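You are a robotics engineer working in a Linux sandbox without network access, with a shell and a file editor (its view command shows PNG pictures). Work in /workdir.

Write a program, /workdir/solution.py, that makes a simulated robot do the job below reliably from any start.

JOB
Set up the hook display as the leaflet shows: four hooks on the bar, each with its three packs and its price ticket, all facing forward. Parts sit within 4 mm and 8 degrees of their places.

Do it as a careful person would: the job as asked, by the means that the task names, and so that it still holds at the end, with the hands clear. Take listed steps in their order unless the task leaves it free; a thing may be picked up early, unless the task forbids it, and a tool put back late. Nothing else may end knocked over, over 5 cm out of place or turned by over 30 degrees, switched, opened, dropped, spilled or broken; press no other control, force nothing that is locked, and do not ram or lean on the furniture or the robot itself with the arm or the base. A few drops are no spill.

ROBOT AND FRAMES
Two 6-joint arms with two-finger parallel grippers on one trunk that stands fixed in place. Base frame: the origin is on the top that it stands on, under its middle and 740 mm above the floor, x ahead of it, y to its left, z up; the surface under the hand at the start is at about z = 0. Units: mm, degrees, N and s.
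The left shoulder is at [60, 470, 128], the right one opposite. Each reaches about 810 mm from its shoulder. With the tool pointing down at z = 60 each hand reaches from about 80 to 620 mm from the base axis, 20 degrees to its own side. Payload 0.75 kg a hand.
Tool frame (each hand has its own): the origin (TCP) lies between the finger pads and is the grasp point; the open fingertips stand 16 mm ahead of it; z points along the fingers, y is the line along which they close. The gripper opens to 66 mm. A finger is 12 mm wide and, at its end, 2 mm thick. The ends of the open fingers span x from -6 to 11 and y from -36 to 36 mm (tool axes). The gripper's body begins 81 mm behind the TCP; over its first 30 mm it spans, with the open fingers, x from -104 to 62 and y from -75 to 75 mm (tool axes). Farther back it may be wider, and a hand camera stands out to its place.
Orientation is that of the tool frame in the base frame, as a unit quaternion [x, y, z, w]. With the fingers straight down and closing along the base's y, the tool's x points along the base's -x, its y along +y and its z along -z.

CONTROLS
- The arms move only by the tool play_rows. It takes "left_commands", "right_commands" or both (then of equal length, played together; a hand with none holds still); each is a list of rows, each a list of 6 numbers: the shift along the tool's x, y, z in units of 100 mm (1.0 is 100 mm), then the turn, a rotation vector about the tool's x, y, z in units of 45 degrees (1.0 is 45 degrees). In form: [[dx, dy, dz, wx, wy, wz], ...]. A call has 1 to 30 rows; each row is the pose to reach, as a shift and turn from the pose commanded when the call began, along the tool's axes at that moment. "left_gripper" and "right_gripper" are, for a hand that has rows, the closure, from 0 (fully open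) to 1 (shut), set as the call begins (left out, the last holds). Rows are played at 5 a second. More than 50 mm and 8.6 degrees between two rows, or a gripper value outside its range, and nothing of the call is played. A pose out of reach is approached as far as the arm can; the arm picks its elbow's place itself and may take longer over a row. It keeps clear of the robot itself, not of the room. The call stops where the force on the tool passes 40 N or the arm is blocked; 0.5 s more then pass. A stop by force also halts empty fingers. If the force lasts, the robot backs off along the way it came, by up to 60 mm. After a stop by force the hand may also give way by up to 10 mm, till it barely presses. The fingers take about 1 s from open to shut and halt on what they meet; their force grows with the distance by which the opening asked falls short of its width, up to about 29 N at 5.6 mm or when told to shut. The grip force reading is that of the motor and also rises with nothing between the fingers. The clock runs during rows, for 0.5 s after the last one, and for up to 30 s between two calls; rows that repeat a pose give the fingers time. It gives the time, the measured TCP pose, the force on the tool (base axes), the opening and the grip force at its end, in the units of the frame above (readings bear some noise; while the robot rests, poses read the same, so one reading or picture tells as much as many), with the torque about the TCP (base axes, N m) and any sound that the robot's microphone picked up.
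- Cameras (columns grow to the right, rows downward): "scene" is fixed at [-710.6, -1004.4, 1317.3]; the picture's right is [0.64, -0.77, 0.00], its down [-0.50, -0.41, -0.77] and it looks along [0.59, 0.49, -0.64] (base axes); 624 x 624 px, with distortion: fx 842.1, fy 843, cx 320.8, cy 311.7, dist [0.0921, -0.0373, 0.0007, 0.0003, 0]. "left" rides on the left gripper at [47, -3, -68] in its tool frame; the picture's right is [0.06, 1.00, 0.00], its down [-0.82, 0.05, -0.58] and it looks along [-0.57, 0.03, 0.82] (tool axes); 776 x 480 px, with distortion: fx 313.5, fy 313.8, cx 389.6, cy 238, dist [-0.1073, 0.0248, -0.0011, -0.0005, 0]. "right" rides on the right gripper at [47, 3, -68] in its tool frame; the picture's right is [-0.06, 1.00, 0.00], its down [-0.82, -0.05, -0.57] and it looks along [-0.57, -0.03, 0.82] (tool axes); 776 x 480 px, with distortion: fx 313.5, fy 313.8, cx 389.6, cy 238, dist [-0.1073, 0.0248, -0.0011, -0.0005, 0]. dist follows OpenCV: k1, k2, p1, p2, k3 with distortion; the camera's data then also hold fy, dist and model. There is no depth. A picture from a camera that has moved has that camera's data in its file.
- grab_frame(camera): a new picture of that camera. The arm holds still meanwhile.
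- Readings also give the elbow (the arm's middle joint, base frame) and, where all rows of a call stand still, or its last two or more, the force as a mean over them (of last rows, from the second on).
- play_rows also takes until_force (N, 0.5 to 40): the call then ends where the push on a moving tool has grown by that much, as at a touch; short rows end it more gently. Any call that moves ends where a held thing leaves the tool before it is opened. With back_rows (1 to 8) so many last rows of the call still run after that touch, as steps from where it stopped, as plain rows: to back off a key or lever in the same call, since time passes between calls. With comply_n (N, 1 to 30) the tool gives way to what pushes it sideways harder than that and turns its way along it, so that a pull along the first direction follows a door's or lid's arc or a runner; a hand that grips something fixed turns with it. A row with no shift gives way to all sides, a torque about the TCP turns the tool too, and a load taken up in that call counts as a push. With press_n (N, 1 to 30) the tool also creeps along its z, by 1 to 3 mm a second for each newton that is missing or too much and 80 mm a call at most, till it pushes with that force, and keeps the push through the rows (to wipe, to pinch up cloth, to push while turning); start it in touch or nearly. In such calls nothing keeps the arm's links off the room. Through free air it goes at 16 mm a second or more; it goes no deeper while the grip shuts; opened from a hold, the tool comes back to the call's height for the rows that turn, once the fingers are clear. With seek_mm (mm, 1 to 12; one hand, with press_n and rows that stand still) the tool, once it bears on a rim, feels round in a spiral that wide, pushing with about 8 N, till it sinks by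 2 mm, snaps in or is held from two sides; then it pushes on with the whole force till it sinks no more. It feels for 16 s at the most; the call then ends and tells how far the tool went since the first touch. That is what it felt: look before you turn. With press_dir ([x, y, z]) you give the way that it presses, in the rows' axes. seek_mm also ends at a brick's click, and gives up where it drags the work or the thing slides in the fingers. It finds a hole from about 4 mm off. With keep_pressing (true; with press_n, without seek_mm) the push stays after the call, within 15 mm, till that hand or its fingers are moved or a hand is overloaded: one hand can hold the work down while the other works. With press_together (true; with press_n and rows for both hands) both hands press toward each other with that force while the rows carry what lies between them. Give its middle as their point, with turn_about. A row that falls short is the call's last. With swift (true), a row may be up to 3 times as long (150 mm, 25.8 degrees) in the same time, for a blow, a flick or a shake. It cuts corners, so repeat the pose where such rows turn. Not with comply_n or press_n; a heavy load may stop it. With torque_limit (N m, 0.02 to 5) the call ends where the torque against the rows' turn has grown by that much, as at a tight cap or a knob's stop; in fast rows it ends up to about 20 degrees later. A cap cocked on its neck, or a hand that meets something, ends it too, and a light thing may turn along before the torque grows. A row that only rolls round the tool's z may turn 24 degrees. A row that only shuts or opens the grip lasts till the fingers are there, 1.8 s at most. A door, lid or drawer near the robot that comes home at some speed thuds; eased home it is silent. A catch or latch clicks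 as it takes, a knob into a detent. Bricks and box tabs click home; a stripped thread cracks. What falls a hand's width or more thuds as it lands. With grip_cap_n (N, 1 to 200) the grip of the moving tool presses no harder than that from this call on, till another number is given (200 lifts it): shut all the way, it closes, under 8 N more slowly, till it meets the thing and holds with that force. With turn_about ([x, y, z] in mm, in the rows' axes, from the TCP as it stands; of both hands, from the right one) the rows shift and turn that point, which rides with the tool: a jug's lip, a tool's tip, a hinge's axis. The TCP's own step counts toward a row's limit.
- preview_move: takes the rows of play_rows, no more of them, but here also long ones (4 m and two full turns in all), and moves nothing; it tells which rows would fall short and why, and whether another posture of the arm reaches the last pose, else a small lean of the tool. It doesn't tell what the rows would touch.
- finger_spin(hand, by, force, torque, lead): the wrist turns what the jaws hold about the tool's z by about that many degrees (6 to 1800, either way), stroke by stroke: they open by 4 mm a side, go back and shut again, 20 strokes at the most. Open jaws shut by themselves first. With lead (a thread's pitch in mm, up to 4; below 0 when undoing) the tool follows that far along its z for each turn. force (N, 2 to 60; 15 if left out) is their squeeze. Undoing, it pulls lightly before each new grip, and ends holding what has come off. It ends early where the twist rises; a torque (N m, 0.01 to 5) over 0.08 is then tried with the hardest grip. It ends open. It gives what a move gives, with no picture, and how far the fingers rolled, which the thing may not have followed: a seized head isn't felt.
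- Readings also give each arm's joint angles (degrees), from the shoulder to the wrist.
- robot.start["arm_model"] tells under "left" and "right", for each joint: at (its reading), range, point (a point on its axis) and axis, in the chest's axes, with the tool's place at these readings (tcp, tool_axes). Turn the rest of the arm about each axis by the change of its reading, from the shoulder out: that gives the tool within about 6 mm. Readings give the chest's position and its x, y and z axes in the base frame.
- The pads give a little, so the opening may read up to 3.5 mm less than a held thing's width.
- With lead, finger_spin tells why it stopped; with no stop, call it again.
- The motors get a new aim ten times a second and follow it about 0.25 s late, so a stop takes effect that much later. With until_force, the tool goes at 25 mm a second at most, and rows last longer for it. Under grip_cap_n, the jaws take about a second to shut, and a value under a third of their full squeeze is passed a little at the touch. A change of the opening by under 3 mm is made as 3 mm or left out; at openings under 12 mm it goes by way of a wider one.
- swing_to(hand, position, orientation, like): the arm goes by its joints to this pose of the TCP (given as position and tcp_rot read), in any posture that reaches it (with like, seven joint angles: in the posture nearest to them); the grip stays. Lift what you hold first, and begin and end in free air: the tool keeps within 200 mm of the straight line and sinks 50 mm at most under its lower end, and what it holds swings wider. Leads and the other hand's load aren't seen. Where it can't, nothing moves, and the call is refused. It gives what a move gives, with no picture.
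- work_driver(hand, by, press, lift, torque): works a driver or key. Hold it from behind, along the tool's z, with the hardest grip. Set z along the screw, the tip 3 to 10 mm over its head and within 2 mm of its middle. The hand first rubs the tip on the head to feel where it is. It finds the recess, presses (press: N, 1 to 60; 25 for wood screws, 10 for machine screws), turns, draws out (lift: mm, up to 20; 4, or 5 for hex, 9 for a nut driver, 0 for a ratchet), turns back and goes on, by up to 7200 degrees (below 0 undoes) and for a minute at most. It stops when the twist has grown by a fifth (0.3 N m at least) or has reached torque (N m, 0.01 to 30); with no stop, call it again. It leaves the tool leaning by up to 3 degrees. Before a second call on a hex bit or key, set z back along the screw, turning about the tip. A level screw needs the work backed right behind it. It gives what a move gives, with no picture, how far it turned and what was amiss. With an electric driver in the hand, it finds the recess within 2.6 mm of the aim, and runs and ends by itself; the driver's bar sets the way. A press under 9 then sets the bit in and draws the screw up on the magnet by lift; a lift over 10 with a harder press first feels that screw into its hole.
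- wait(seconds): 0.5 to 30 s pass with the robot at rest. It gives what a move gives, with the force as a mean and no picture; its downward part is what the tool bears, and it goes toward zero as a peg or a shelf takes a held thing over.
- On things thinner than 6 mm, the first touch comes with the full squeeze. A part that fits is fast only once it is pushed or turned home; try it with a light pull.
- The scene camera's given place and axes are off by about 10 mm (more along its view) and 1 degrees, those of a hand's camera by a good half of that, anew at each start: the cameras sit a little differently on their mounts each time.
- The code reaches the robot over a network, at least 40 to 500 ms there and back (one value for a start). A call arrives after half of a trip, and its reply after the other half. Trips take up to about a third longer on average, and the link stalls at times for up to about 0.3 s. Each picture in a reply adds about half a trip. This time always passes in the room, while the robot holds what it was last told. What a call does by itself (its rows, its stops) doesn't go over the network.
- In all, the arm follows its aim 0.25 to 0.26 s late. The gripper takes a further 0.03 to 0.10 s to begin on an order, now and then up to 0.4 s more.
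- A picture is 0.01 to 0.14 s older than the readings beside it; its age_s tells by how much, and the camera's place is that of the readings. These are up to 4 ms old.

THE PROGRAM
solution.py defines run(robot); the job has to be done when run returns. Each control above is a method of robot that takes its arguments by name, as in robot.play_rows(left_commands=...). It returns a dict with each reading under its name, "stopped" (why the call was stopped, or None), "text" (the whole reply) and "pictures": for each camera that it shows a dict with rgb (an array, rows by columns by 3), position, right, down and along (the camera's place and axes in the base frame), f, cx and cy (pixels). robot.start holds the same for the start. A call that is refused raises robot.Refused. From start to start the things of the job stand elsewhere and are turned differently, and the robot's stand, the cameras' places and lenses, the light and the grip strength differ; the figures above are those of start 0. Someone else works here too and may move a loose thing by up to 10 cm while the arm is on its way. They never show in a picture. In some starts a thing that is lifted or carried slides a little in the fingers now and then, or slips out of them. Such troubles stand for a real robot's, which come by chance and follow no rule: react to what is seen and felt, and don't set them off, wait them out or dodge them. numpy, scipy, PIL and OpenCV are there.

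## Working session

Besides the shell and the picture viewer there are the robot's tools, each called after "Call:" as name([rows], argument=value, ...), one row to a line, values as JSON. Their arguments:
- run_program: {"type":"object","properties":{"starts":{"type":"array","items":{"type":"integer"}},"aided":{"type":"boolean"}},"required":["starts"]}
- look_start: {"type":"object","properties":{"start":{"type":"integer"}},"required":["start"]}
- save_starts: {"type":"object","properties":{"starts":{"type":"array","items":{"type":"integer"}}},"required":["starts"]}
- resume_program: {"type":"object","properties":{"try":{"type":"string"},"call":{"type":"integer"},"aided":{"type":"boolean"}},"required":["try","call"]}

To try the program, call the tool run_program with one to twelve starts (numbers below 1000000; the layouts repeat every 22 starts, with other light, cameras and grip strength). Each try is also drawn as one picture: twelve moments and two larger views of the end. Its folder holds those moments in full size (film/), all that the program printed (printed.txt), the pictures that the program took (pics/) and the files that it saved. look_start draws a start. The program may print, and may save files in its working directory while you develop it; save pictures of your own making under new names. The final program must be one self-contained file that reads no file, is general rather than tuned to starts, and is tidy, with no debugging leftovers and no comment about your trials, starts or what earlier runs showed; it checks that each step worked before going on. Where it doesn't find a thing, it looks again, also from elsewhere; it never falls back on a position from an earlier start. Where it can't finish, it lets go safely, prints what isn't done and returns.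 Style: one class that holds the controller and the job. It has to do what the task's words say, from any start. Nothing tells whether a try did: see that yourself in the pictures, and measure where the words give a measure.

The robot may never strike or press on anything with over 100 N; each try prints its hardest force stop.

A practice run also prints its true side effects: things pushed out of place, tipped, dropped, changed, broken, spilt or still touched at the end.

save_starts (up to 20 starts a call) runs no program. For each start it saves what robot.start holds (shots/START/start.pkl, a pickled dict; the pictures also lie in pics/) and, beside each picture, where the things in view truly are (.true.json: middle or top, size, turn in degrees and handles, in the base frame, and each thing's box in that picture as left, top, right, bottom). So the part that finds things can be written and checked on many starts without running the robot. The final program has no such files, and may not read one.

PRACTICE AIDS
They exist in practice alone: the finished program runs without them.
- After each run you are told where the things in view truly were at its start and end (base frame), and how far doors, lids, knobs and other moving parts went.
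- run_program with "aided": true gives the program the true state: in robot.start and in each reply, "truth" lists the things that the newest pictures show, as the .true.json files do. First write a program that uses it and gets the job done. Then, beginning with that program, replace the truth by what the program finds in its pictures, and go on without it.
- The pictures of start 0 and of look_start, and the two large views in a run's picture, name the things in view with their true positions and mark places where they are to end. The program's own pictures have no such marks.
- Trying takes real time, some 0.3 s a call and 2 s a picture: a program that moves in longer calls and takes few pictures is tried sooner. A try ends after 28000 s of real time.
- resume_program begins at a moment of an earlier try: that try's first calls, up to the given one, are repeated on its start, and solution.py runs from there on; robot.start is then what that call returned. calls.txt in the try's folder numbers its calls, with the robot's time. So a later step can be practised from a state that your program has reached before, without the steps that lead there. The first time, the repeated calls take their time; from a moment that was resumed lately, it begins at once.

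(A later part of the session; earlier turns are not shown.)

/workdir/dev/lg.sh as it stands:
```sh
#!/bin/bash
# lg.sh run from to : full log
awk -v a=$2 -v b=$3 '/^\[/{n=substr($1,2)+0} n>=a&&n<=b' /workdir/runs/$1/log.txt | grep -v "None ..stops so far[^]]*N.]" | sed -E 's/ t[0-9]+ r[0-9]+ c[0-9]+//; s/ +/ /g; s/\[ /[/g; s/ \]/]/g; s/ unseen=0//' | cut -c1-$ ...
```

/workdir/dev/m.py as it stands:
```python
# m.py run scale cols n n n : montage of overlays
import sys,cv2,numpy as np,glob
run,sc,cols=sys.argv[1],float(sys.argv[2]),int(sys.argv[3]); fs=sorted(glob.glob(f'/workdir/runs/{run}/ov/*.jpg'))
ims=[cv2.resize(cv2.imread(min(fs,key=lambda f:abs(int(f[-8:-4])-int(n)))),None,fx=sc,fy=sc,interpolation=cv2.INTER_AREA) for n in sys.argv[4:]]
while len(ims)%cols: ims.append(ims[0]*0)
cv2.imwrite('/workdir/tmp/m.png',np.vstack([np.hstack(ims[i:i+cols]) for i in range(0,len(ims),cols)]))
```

```bash
cd /workdir; sed -n 202,205p runs/041_start208/calls.txt; W=185 dev/lg.sh 041_start208 170 177;  W=185 dev/lg.sh 041_start217 198 205 | grep MOVE; python dev/m.py 041_start208 0.5 3 180 182 184 198 201 209; cp tmp/m.png tmp/m1.png;  python dev/m.py 041_start217 0.5 3 218 224 230; python -c "
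import cv2,numpy as np
cv2.imwrite('tmp/m.png',np.vstack([cv2.imread('tmp/m1.png'),cv2.imread('tmp/m.png')]))"
```

```text
202 478.4 s play_rows
203 479.8 s play_rows
204 480.6 s play_rows
205 484.5 s play_rows
[170] lower to [438.3 131.5 205.] +-1.5 miss [-0.5 -0.1 -1.2] F=[2.3 -2.5 5.5]
[171] look left 0.4s loc=1 [0. 0.1 0.3 -0. -0. 0.] unseen=28 inhand=[0.1 -0. -0.1 -0. -0. -0.] w=29.6
[174] look left 0.3s loc=1 [-0.1 -0. -0.3 -0. -0. -0.] unseen=28
[174] PUT hook [388.6 131.5 196.5] err [0.8 -0. -1.5 -0. -0.7 0.] seen True | true display hook [385.0, 130.0, 198.0] yaw -90.0 tilt 1
[174] MOVE left hook [193.1 503.1 22.2] -> hook 3 cost 3.6 approach [0. -0.5 -0.9] closing [-1. -0. -0.] plan 0.8s
[177] look left 0.4s loc=1 [1.2 1.9 0.2 -0.2 0.3 -0.2] unseen=28
[200] MOVE left hook [355. 506. 15.3] -> hook 3 cost 3.3 approach [0.7 0. -0.7] closing [-0. -1. -0.] plan 2.0s
```

View /workdir/tmp/m.png

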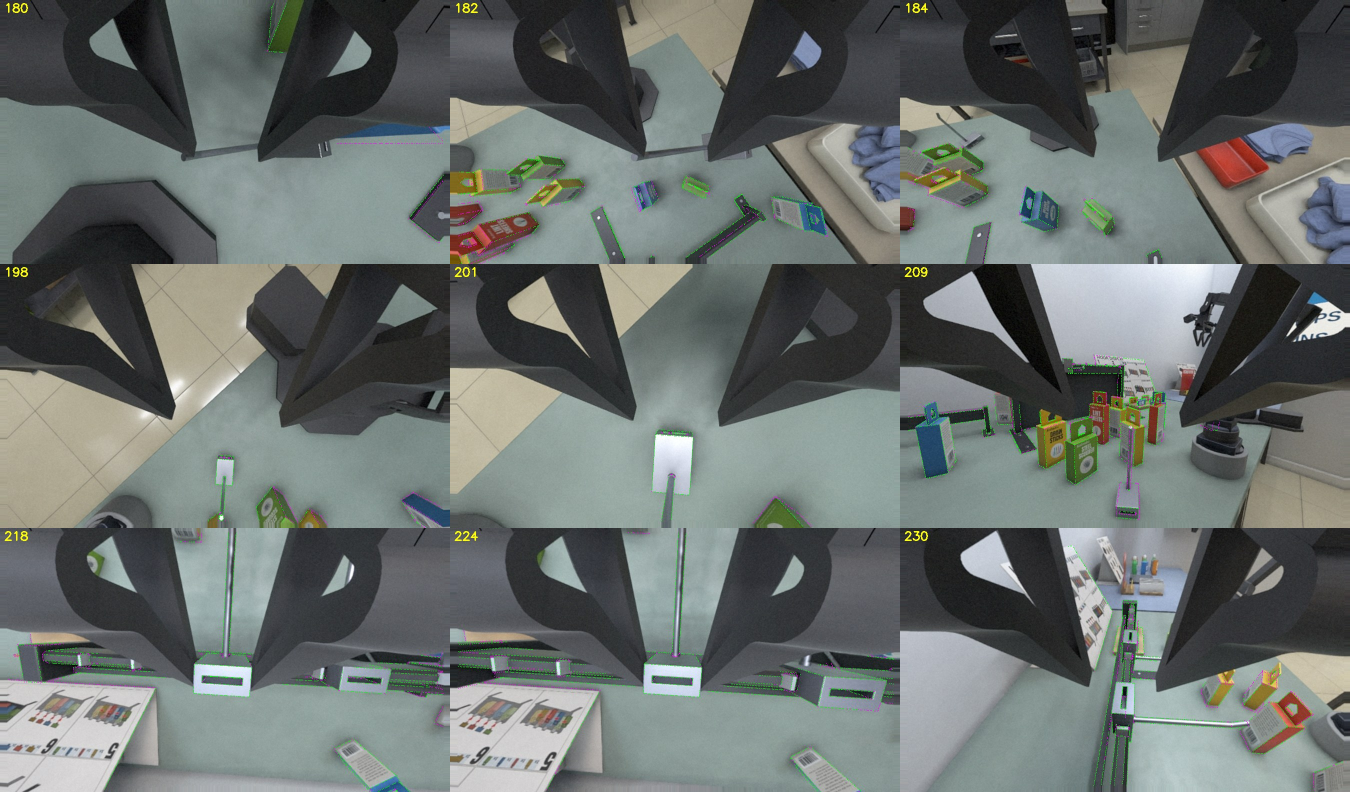

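```bash
cd /workdir && ls && wc -l src/*.py && cat dev/build.sh && cat dev/stub.py && ls runs | tail -20
```

```text
__pycache__
core.py
crop.py
dev
old
pics
runs
shots
solution.py
src
src_v1
src_v2
src_v3
src_v4
src_v5
src_v6
src_v7
start0
tmp
   279 src/a_geometry.py
   188 src/b_arm.py
   383 src/b_things.py
   394 src/c_vision.py
   454 src/d_bench.py
   240 src/e_plan.py
   865 src/f_job.py
  2803 total
#!/bin/bash
cd /workdir; cat src/*.py > core.py
import sys; sys.path.insert(0,'/workdir/dev')
from devjob import *
def run(robot):
    j=Dev(robot); core.print=lambda *a: j.log(*a) if str(a[0]).startswith('Setback') else print(str(a[0])[:100])
    try: j.run()
    except Exception as e:
        j.log(traceback.format_exc()); print('crash',e)
040_start114
040_start115
040_start117
040_start121
040_start122
040_start123
040_start124
040_start126
041_start201
041_start204
041_start206
041_start207
041_start208
041_start213
041_start215
041_start216
041_start217
041_start218
041_start219
041_start235
```

```bash
cd /workdir && cat src/f_job.py
```

```text
# ------------------------------------------------------------------------------------------ job

class Setback(Exception):
    """A step did not work out; the job goes on from what is seen then."""


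class Job:
    """The controller of both arms, and the job that it does with them."""

    def __init__(self, robot):
        self.robot = robot
        self.dice = np.random.default_rng(0)
        self.arms = [Arm(name, robot.start) for name in ('left', 'right')]
        self.bench = None
        self.knocks = 0  # moves that were stopped by force

    def other(self, arm):
        return self.arms[arm is self.arms[0]]

    # ---------------------------------------------------------------------------------- motion

    def play(self, arm, poses, **options):
        """Commands some poses, one a row."""
        for k in range(0, len(poses), 20):
            batch = poses[k:k + 20]
            rows = [[*p[:3, 3] / 100, *turn_of(p) / 45] for p in inverse(arm.aim) @ batch]
            try:
                reply = self.robot.play_rows(**{arm.name + '_commands': rows}, **options)
            except self.robot.Refused as refusal:
                raise Setback(f'a move of the {arm.name} arm was refused') from refusal
            arm.aim, stop = batch[-1], reply['stopped']
            self.note(reply)
            if stop or 'out of reach' in reply['text']:
                for each in self.arms if stop else [arm]:
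                    each.lose_aim()
                self.knocks += bool(stop) and 'left the tool' not in stop
                self.check_load(arm)
                raise Setback(f'the {arm.name} arm {"was stopped" if stop else "fell short"}')
        self.check_load(arm)

    def note(self, reply):
        for arm in self.arms:
            arm.note(reply)
            if arm.load:
                arm.load.pose = arm.tool @ inverse(arm.grip.tool)

    def check_load(self, arm):
        """Notices when the load has slipped out of the fingers, or nearly so."""
        part = arm.load
        if part and arm.width < arm.grip.least:
            self.note(self.robot.wait(seconds=1.5))
            if arm.width > 0.6:
                arm.grip = arm.grip.slid(arm.width)
                self.look(arm)
                raise Setback(f'a {part.kind} slid in the {arm.name} hand')
            arm.load = None
            self.bench.forget(part)
            self.set_fingers(arm, arm.grip.opening)
            raise Setback(f'a {part.kind} slipped out of the {arm.name} hand')

    def follow(self, arm, path, touching=False):
        """Leads the joints through some angles, making up for their sag and friction."""
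        ways, turned, poses = np.zeros(6), arm.angles, [arm.aim]
        for joints in path:
            ways = np.where(abs(joints - turned) > 0.08, np.sign(joints - turned), ways)
            turned = np.where((joints - turned) * ways > 0, joints, turned)
            last, goal = poses[-1], arm.command(joints, ways)
            step = difference(goal, last)
            count = int(max(np.linalg.norm(step[:3]) / 48, np.linalg.norm(step[3:]) / 8.4)) + 1
            poses += [between(last, goal, (k + 1) / count) for k in range(count)]
        self.play(arm, poses[1:])
        if np.linalg.norm(difference(arm.frames(path[-1])[5], arm.read)) > 25:
            arm.lose_aim()
            raise Setback(f'the {arm.name} arm is not where it was sent')
        if not touching:
            arm.learn_lag(ways)

    @staticmethod
    def eased(rows):
        """Shares of a move that takes so many rows at full speed, begun and ended gently."""
        steps = np.r_[0.4, np.ones(int(rows)), 0.4]
        return np.cumsum(steps) / steps.sum()

    def swing(self, arm, waypoints):
        """Goes from one set of joint angles to the next; at half the pace once it has knocked into something."""
        path, a, pace = [], arm.angles, np.array([42, 7.8]) / (2 if self.knocks else 1)
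        for b in waypoints:
            tools = [arm.frames(a + (b - a) * share)[5] for share in np.linspace(0, 1, 6)]
            steps = np.array([difference(p, q) for p, q in zip(tools, tools[1:])]).reshape(-1, 2, 3)
            path += [a + (b - a) * share for share in self.eased(5 * (np.linalg.norm(steps, axis=2) / pace).max())]
            a = b
        self.follow(arm, path)

    def go(self, arm, goal):
        """Goes to some joint angles by a clear route."""
        room = Room(self.bench.obstacles() + self.other(arm).bodies())
        waypoints = None if goal is None else route(arm, arm.angles, goal, room, self.dice)
        if waypoints is None:
            raise Setback(f'the {arm.name} arm finds no clear route')
        arm.away = True
        self.swing(arm, waypoints)
        arm.away = goal is not arm.parked

    def travel(self, arm, goal):
        """The same, with the other arm out of the way unless that holds something."""
        other = self.other(arm)
        if other.away and not other.load:
            self.go(other, other.parked)
        self.go(arm, goal)

    def glide(self, arm, tools, pace=14, touching=False):
        """Moves the tool along straight lines, by so many mm a row."""
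        path, a = [], arm.read
        for b in map(arm.reading_for, tools):
            rows = np.linalg.norm(difference(b, a) * [1, 1, 1, 3, 3, 3]) / pace
            path += [arm.joints(between(a, b, share)) for share in self.eased(rows)]
            a = b
        self.follow(arm, path, touching)

    def settle(self, arm, tool, within, point=(0, 0, 0)):
        """Brings a point of the tool to within some mm of its place, along each base axis. Every joint
        that is moved stops a little off its aim, so only those that matter are. Returns the miss."""
        weights = np.r_[np.ones(3) / within, np.ones(3) * 0.5]
        for attempt in range(12):
            miss = difference(tool, arm.tool, point)
            if np.linalg.norm(miss * weights) < 0.9 + attempt / 10 or attempt == (11 if np.linalg.norm(miss) < 5 else 3):
                break
            levers = leverage(arm.read[:3, :3] @ point) @ arm.levers(arm.angles)[0] * weights[:, None]
            choices = []
            for used in list(itertools.product((0, 1), repeat=6))[1:]:
                step = np.linalg.solve((levers * used).T @ (levers * used) + np.eye(6) * 0.02,
                                       (levers * used).T @ (miss * weights))
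                choices.append((np.sum((levers @ step - miss * weights) ** 2) + np.sum((0.12 * levers * used) ** 2)
                                + 9 * np.sum((abs(step) < 0.09) * used), step))
            self.follow(arm, [arm.angles + min(choices, key=lambda choice: choice[0])[1]])
        return difference(tool, arm.tool, point)[:3]

    def set_fingers(self, arm, width, squeeze=200):
        self.play(arm, [arm.aim], grip_cap_n=squeeze, **{arm.name + '_gripper': 1 - width / 66})

    # --------------------------------------------------------------------------------- looking

    def photograph(self, arm):
        view = View(self.robot.grab_frame(camera=arm.name)['pictures'][arm.name], arm.gains)
        arm.read, arm.view = view.pose @ inverse(arm.stated_mount), view
        view.riders = arm.riders()
        return view

    def look(self, arm):
        """Takes a picture and learns what it can from it."""
        view = self.photograph(arm)
        if arm.load:
            self.bench.find_in_hand(view, arm)
            view.riders.append((arm.load.shape, inverse(arm.grip.tool @ arm.mount)))
        view.pose = arm.tool @ arm.mount
        self.bench.study(view, arm)
        if arm.load:
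            arm.load.pose = arm.tool @ inverse(arm.grip.tool)
        return view

    def find_camera(self, arm):
        """Measures the camera's place on the hand from how it sees the fingers. Returns whether that worked."""
        view, tips = self.photograph(arm), [Body(*finger) for finger in fingers(arm.width)]
        view.riders = []
        for attempt in range(30):
            view.pose = shifted(arm.stated_mount, self.dice.normal(size=3) * min(3 * attempt, 9))
            view.loosen([8, 8, 8, 0.4, 0.4, 0.4], arm.stated_mount)
            if [hunt(view, view, tips) for _ in range(2)][-1] > 0.95:
                arm.mount = view.pose
                return True
        return False

    def get_ready(self):
        """Measures each camera's place with the fingers held before the wall, then finds the stand."""
        for arm in self.arms:
            self.swing(arm, [arm.parked])
            for tilt in (65, 75, 55):
                self.swing(arm, [arm.joints(pose((390, arm.side * 330, 340), pointing(0, tilt)))])
                if self.find_camera(arm):
                    break
            self.swing(arm, [arm.parked])
        for k, arm in itertools.product(range(3), self.arms):
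            self.swing(arm, [arm.joints(arm.overviews[k])])
            view = self.photograph(arm)
            view.pose = arm.tool @ arm.mount
            origin = Bench.find_stand(view, arm.tool[:3, 3])
            if origin is not None:
                self.bench, arm.away = Bench(origin, self.arms, self.dice), True
                self.bench.study(view, arm)
                return True
            self.swing(arm, [arm.parked])
        return False

    def take_bearings(self, arm):
        """Learns afresh how an arm's readings err, from a picture of the whole stand."""
        arm.forget_errors()
        for tool in arm.overviews:
            joints = arm.reach(shifted(tool, self.bench.origin * Y))
            if joints is not None:
                self.travel(arm, joints)
                if self.look(arm).located:
                    break
        arm.misses = 0

    def outlooks(self, arm, points, heading=180, tilts=(-25, 30), ranges=(230, 420)):
        """Some poses of the tool, within reach, in which its camera is aimed at these points."""
        tools = []
        for target in self.dice.choice(points, 600):
            axes = pointing(self.dice.uniform(-heading, heading), self.dice.uniform(*tilts))
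            ray = axes @ unit(np.array([self.dice.uniform(-0.7, -0.1), self.dice.uniform(-0.3, 0.3), 1]))
            tool = pose(target - ray * self.dice.uniform(*ranges) - axes @ arm.mount[:3, 3], axes)
            if HEADROOM + 25 < tool[2, 3] < 400 and len(tools) < 50 and arm.slack(arm.joints(tool)) > 4:
                tools.append(tool)
        return tools

    def vantage(self, choices, points, then=None):
        """Of some tool poses for each arm, the arm and the joint angles that give the best view of
        some points, for the least travel to there and on to where the arm is to go then."""
        holders = [body for arm in self.arms if arm.load for body in arm.bodies()]
        bodies, options = self.bench.things() + holders, []
        for arm, tools in choices.items():
            view = copy.copy(arm.view)
            view.riders = arm.riders()
            for tool in tools:
                view.pose, joints = tool @ arm.mount, arm.joints(tool)
                effort = travel_length(arm.angles, joints) + 700 * self.other(arm).away
                if then is not None:
                    effort += 3 * travel_length(joints, then)
                options.append((self.bench.coverage(view, points, bodies).mean() / (1500 + effort), arm, tool))
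        room, holder = Room(self.bench.obstacles()), Room(holders)
        for gain, arm, tool in sorted(options, key=lambda option: -option[0]):
            joints = arm.reach(tool)
            if gain > 0 and joints is not None:
                placed = arm.laden(joints)
                if height(placed) == HEADROOM and room.clear(placed, 18) and holder.clear(placed, 60):
                    return arm, joints
        return None, None

    def survey(self):
        """Looks about till every part is found and has been seen well, or looking brings no more."""
        bench = self.bench
        for count in range(36):
            for arm in self.arms:
                if arm.misses > 1:
                    self.take_bearings(arm)
            unsure, missing = [part for part in bench.parts if part.unsure], bench.missing()
            points = [bench.cells] + [part.surroundings() for part in unsure]
            if count % 3 == 2 and any(kind.name == 'ticket' for kind in missing):
                points += [apply(at, Z * 35) for at in bench.sockets()] * 6
            weights, points = bench.unseen * bool(missing), np.vstack(points)
            if not unsure and weights.sum() < 2:
                break
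            weights = np.r_[weights, [4] * (len(points) - len(weights))]
            points = self.dice.choice(points, 300, p=weights / weights.sum())
            unread = next((part for part in unsure if part.trusted), None)
            choices = {arm: [tool for tool in self.outlooks(arm, points) if not unread or unread.shows_face(tool @ arm.mount)]
                       for arm in self.arms}
            arm, joints = self.vantage(choices, points)
            if arm is None:
                break
            self.travel(arm, joints)
            view = self.look(arm)
            for part in unsure:
                telling = not part.trusted or part.shows_face(view.pose)
                part.looks += bench.coverage(view, part.middle[None], [])[0] * telling + 0.15
            bench.unseen *= 0.95

    # -------------------------------------------------------------------------------- planning

    def source(self, part, bodies=None):
        bodies = self.bench.obstacles(part) if bodies is None else bodies
        for arm in self.arms:
            if arm.load is part:
                return Station(part.shape, [part.pose], bodies + arm.bodies()[1:])
        return Station(part.shape, way_up(part, bodies), bodies + self.bench.beyond(part), allowance=part.allowance)

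    def target(self, slot, part):
        return Station(part.shape, slot.way(), self.bench.obstacles(part), slot, slot.failures)

    def pickups(self, part, bodies=None):
        """The ways to get hold of a part, as the beginnings of moves."""
        for arm in self.arms:
            if arm.load is part:
                return [Move(0, arm, part, arm.grip, ())]
        source = self.source(part, bodies)
        return [Move(grip.cost + 0.6 * self.other(arm).away + part.failures + part.misgiving(grip), arm, part, grip,
                     (source,)) for arm in self.arms for grip in part.kind.grips + part.grips if source.way]

    def awkwardness(self, part, bodies):
        """What it costs to get hold of a part among some bodies."""
        move = cheapest(self.pickups(part, bodies), 5)
        return move.cost - part.failures if move else np.inf

    def examine(self, part):
        """Searches for further grips if the usual ones leave little room at a part. If none leaves
        enough, less has to do."""
        lasting = self.bench.lasting(part)
        for bodies, bearable in ((lasting, 3.5), (self.bench.obstacles(part), 9)):
            source = self.source(part, bodies)
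< truncated lines 302-538 >
...e:
            self.travel(arm, joints)
            self.look(arm)
        for _ in range(3):
            grip, way, outside = self.approach(arm, part, grip, outside)
            if abs(arm.width - grip.opening) > 3:
                self.set_fingers(arm, grip.opening)
            self.travel(arm, arm.reach(outside))
            before, part.nearest = part.pose, np.inf
            view = self.look(arm)
            grip, way, outside = self.approach(arm, part, grip, outside)
            if part.seen == view.number and np.linalg.norm(difference(part.pose, before)) < 7:
                break
        else:
            if not giver.load:
                self.bench.forget(part)
            raise Setback(f'a {part.kind} does not show clearly')
        self.grasp(arm, part, grip, outside)
        if giver.load:
            self.let_go(giver, Station(part.shape, way, self.bench.obstacles() + arm.bodies()[1:]))
        else:
            self.lift(arm, way, slot)
        self.look(arm)

    def lift(self, arm, way, slot):
        """Draws the load free along its way up. One that does not come along is left where it was."""
        part, tools = arm.load, [shifted(arm.tool, (at - way[-1])[:3, 3]) for at in way[::-1]]
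        try:
            self.glide(arm, tools[1:])
            if np.linalg.norm(difference(tools[-1], arm.tool)) > 15:
                raise Setback(f'a {part.kind} is held fast')
        except Setback:
            if arm.load:
                self.glide(arm, tools[:1], touching=True)
                self.let_go(arm, Station(part.shape, way[-1:], self.bench.obstacles(), slot))
                part.moves += 1
            raise

    def grasp(self, arm, part, grip, outside):
        """Goes in from a pose outside and closes the fingers on a part. Fingertips that are to be
        near the table are set down on it."""
        tool = part.pose @ grip.tool
        above = shifted(tool, Z * max(3 - lowest(hand(tool, grip.opening)), 0))
        self.glide(arm, [outside, above] if np.linalg.norm(difference(outside, arm.tool)) > 4 else [above])
        if np.linalg.norm(self.settle(arm, above, 1.6)) < 5:
            if above[2, 3] > tool[2, 3]:
                self.glide(arm, [between(above, tool, 1.8)], 3, True)
            self.set_fingers(arm, 0, part.kind.squeeze(grip))
        if not grip.least < arm.width < grip.width + 2.5:
            self.set_fingers(arm, grip.opening)
            self.glide(arm, [outside])
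            part.question()
            self.look(arm)
            raise Setback(f'the fingers missed a {part.kind}')
        arm.load, arm.grip = part, grip.closed(inverse(arm.tool) @ tool, arm.width)
        if part.slot:
            part.slot.part, part.slot = None, None

    def let_go(self, arm, station):
        """Opens the fingers and draws the hand back."""
        part, grip = arm.load, copy.copy(arm.grip)
        outside, tool = station.way_in(arm, grip), station.way[-1] @ grip.tool
        arm.load = None
        part.leave(station.slot)
        self.set_fingers(arm, grip.opening, part.kind.squeeze(grip))
        self.glide(arm, [shifted(arm.tool, -28 * tool[:3, 2] if outside is None else (outside - tool)[:3, 3])])

    def keep_watch(self, arm):
        """Brings the other hand to where its camera faces this one's load."""
        watcher, part = self.other(arm), arm.load
        self.set_fingers(watcher, 66)
        points = apply(part.pose, part.kind.skin[part.kind.normals[:, 0] < -0.9][::6] * 1.3 - X * 2)
        tools = [tool for _ in range(5) for tool in self.outlooks(watcher, points, 50, (20, 80), (190, 340))
                 if part.shows_face(tool @ watcher.mount, 0.6)]
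        joints = self.vantage({watcher: tools}, points)[1]
        if joints is not None:
            self.go(watcher, joints)

    def find_load(self, arm):
        """Whether the pictures show just how the load is held. For a ticket, that takes the other hand's camera."""
        part, watcher, view = arm.load, self.other(arm), self.look(arm)
        for attempt in range(4 if part.kind.name == 'ticket' else 0):
            if attempt or not watcher.away:
                self.keep_watch(arm)
            view = self.look(watcher)
            if part.seen == view.number:
                break
        return part.seen == view.number

    def reassess(self, arm, station):
        """Looks at the load and at where it is to go. Returns that station as it is then known."""
        part, slot = arm.load, station.slot
        if slot is None:
            self.look(arm)
        elif not self.find_load(arm):
            arm.grip = arm.grip.slid(arm.width)
            raise Setback(f'the {part.kind} does not show in the hand')
        elif part.kind is HOOKS and not arm.view.located:
            self.take_bearings(arm)
            raise Setback('the bar is not where it was expected')
        station = Station(part.shape, slot.way() if slot else station.way, self.bench.obstacles(), slot)
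        free = self.bench.is_open(slot) if slot else station.rooms[0].clear([(part.shape, station.way[0])], 10)
        if not free or station.way_in(arm, arm.grip) is None:
            raise Setback(f'the {part.kind} cannot be put down as it is held')
        return station

    def put(self, arm, station):
        """Brings the load to a slot, a spot or the other hand, lets go of it there and looks at it."""
        part, slot, taking = arm.load, station.slot, station.taking
        self.travel(arm, arm.reach(station.way[0] @ arm.grip.tool))
        for _ in range(4):
            station = self.reassess(arm, station)
            miss = np.linalg.norm(difference(station.way[0], part.pose, part.shape.middle))
            if miss < 6:
                break
            if miss < 15:
                self.carry(arm, station.way[:1])
            else:
                self.travel(arm, arm.reach(station.way[0] @ arm.grip.tool))
        if taking:
            self.take(taking.arm, part, taking.grip)
            return
        if slot:
            self.mount(arm, slot)
        else:
            self.set_down(arm, station.way[-1])
        self.let_go(arm, station)
        self.look(arm)

    def carry(self, arm, way, within=None):
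        """Moves the load through some poses of its own. Returns by how much it misses the last."""
        if np.linalg.norm(difference(way[0], arm.load.pose)[3:]) > 25:
            raise Setback(f'the {arm.load.kind} has turned in the hand')
        self.glide(arm, [at @ arm.grip.tool for at in way], 10)
        return self.align(arm, way[-1], within)

    def align(self, arm, at, within=None):
        """By how much the load misses a pose, after it was brought to within some mm of it."""
        tool, point = at @ arm.grip.tool, apply(inverse(arm.grip.tool), arm.load.kind.point)
        return difference(tool, arm.tool, point)[:3] if within is None else self.settle(arm, tool, within, point)

    def lower(self, arm, at, rise):
        """Moves the load slowly to some mm above a pose. Returns how much higher it stays."""
        self.glide(arm, [at @ pose(Z * rise) @ arm.grip.tool], 3, True)
        return -self.align(arm, at @ pose(Z * rise))[2]

    def set_down(self, arm, at):
        """Sets the load on the table."""
        self.carry(arm, [shifted(at, Z * 6)], 2.5)
        self.lower(arm, shifted(at, Z * -1.5), 0)
        arm.load.pose = pose(arm.load.pose[:3, 3] * [1, 1, 0] + at[:3, 3] * Z, at[:3, :3])

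    def shed(self, arm):
        """Gets rid of the load: on a free spot if one can be reached from the parking place, else
        near that, wherever it can be brought down lowest."""
        def sunk(tool):
            while (joints := arm.reach(shifted(tool, Z * -3))) is not None and room.clear(arm.laden(joints), 2):
                tool = shifted(tool, Z * -3)
            return tool

        self.go(arm, arm.parked)
        part, room = arm.load, Room(self.bench.obstacles())
        part.failures += 1
        if part.failures < 6 and (move := self.relay(part)):
            self.put(arm, move.stations[0])
            return
        above = min((shifted(arm.tool, (x, y, 0)) for x in (0, 50, 100) for y in (0, 60, -60, 120, -120)),
                    key=lambda tool: sunk(tool)[2, 3])
        arm.away = True
        self.glide(arm, [above, sunk(above)])
        self.let_go(arm, Station(part.shape, [part.pose], self.bench.obstacles()))

    def mount(self, arm, slot):
        """Fits the load into a slot, or else backs out along the way it came."""
        part, slot.visited = arm.load, True
        try:
            {'hook': self.seat, 'pack': self.thread, 'ticket': self.insert}[part.kind.name](arm, slot)
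        except Setback:
            if arm.load:
                way = slot.way()
                far = np.linalg.norm(np.array(way + [part.pose])[:, :3, 3] - way[-1][:3, 3], axis=1)
                back = way[max(np.sum(far > far[-1]) - 1, 0)::-1]
                self.carry(arm, [pose(at[:3, 3], part.pose[:3, :3]) for at in back], 3)
            raise

    def seat(self, arm, slot):
        """Lowers a hook into its notch on the bar."""
        way = slot.way()
        for _ in range(4):
            self.carry(arm, way[1:2], 2)
            self.look(arm)
            self.align(arm, way[1], (1, 0.8, 3))
            if self.lower(arm, way[2], 8) < 4:
                self.fine_tune(arm, slot)
                self.look(arm)
                if arm.load.pose[2, 3] < way[2][2, 3] + 2.5:
                    return
        raise Setback('a hook does not go onto the bar')

    def thread(self, arm, slot):
        """Slides a pack along the prong to its place."""
        way = slot.way()
        self.align(arm, way[0], (4, 1.5, 1.5))
        for stage in (way[1:3], way[3:4]):
            if np.linalg.norm(self.carry(arm, stage)) > 6:
                raise Setback('a pack does not go onto the prong')
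        self.look(arm)
        self.fine_tune(arm, slot)

    def fine_tune(self, arm, slot):
        """Brings a hook to the very middle of its notch, or a pack to its very place along the prong."""
        end = slot.way()[-1]
        if slot.kind is HOOKS:
            self.carry(arm, [shifted(end, Z * 3)], (3, 0.5, 3))
            self.lower(arm, end, -1.5)
        else:
            self.carry(arm, [end], (0.5, 1.8, 1.5))

    def insert(self, arm, slot):
        """Sticks a ticket into its hook. It taps about till the stem sinks in, while the other hand watches."""
        target = self.target(slot, arm.load)
        for tap in range(24):
            self.carry(arm, slot.way()[1:2])
            if tap % 3 == 0:
                self.reassess(arm, target)
            end = slot.way()[-1] @ pose(self.dice.normal(size=3) * (1, 1.3, 0) * min(tap / 12, 0.9))
            if np.linalg.norm(self.carry(arm, [end @ pose(Z * 16)], (0.8, 0.8, 2))) > 5:
                break
            if all(self.lower(arm, end, rise) < stuck for rise, stuck in ((9, 2), (5, 3), (-1, 6))):
                if self.find_load(arm) and np.linalg.norm(self.align(arm, slot.way()[-1])) < 5:
                    return
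        raise Setback('a ticket does not go into its hook')

    def correct(self, slot):
        """Takes hold of a part that sits too far off its place, and sets it right. Packs on the
        same prong give way to the fingers. A ticket is drawn out, to be stuck in anew."""
        part = slot.part
        slot.adjustments += 1
        if part.kind.name == 'ticket':
            if move := cheapest(self.pickups(part)):
                self.take(move.arm, part, move.grip)
            return
        mates = [other for other in self.bench.parts if other.placed and other.kind is part.kind and slot.hook]
        station = Station(part.shape, [part.pose], self.bench.obstacles(part, *mates), slot)
        move = cheapest([Move(grip.cost + travel_length(arm.angles, arm.joints(part.pose @ grip.tool)) / 100,
                              arm, part, grip, (station,)) for arm in self.arms for grip in part.kind.firm])
        if move:
            arm, outside = move.arm, station.way_in(move.arm, move.grip)
            self.set_fingers(arm, move.grip.opening)
            self.travel(arm, arm.reach(outside))
            part.nearest = np.inf
            self.look(arm)
            if slot.filled and slot.astray(self.bench.covered(slot)):
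                self.grasp(arm, part, move.grip, outside)
                try:
                    self.carry(arm, [shifted(part.pose, Z * 3)])
                    self.look(arm)
                    self.fine_tune(arm, slot)
                finally:
                    if arm.load:
                        self.let_go(arm, station)
                self.look(arm)

    # ------------------------------------------------------------------------------------ work

    def advance(self):
        """Makes one move toward the finished display. False once there is none left to make."""
        bench, holder = self.bench, next((arm for arm in self.arms if arm.load), None)
        if not holder:
            self.survey()
            for slot in bench.astray():
                self.correct(slot)
                return True
        slots = self.due()
        if not slots:
            return False
        move = self.next_move(slots)
        if move is None:
            if holder:
                self.shed(holder)
            else:
                bench.start_over(slots)
            return True
        station = move.stations[0]
        try:
            if not move.arm.load:
                self.take(move.arm, move.part, move.grip)
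            if station.way_in(move.arm, copy.copy(move.arm.grip)) is not None:
                self.put(move.arm, station)
        except Setback:
            (station.slot if move.arm.load and station.slot else move.part).failures += 1
            move.part.snags.append(move.grip)
            raise
        return True

    def work(self):
        for _ in range(120):
            try:
                if self.knocks > 3 or not self.advance():
                    break
            except Setback as setback:
                print(f'Setback: {setback}.')

    def finish(self):
        """Puts down what is still held, gets the hands clear and tells how things stand."""
        for arm in sorted(self.arms, key=lambda arm: not arm.load) * 7:
            try:
                if arm.load:
                    self.shed(arm)
                if arm.away:
                    self.go(arm, arm.parked)
            except Setback as setback:
                print(f'Setback: {setback}.')
        undone = [slot.name for slot in self.bench.slots if not slot.done]
        print('Not done: ' + ', '.join(undone) + '.' if undone else 'The display is set up.')

    def run(self):
        if not self.get_ready():
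            print('Not done: the stand is nowhere to be seen.')
            return
        self.work()
        self.bench.doubt_all()
        self.work()
        self.finish()


def run(robot):
    Job(robot).run()
```

```bash
cd /workdir && dev/build.sh && cp core.py solution.py && python -c "import solution" && cp -r src src_v8 && wc -l solution.py && grep -n "open(\|truth" solution.py; ls runs | sed 's/.*start//' | sort -n | uniq | tr '\n' ' '
```

```text
2803 solution.py
1299:    def is_open(self, slot):
2414:            slots = [slot for slot in step if slot.failures < 6 and self.bench.is_open(slot)]
2577:        free = self.bench.is_open(slot) if slot else station.rooms[0].clear([(part.shape, station.way[0])], 10)
0 1 2 3 4 5 7 10 11 14 15 16 18 19 23 24 25 27 28 29 30 31 32 33 34 35 37 39 42 43 44 46 49 50 52 53 54 56 57 58 61 62 64 65 66 67 68 70 72 73 75 77 80 81 82 85 87 97 101 103 110 111 112 113 114 115 116 117 118 119 120 121 122 123 124 125 126 127 128 201 204 206 207 208 213 215 216 217 218 219 235 
```

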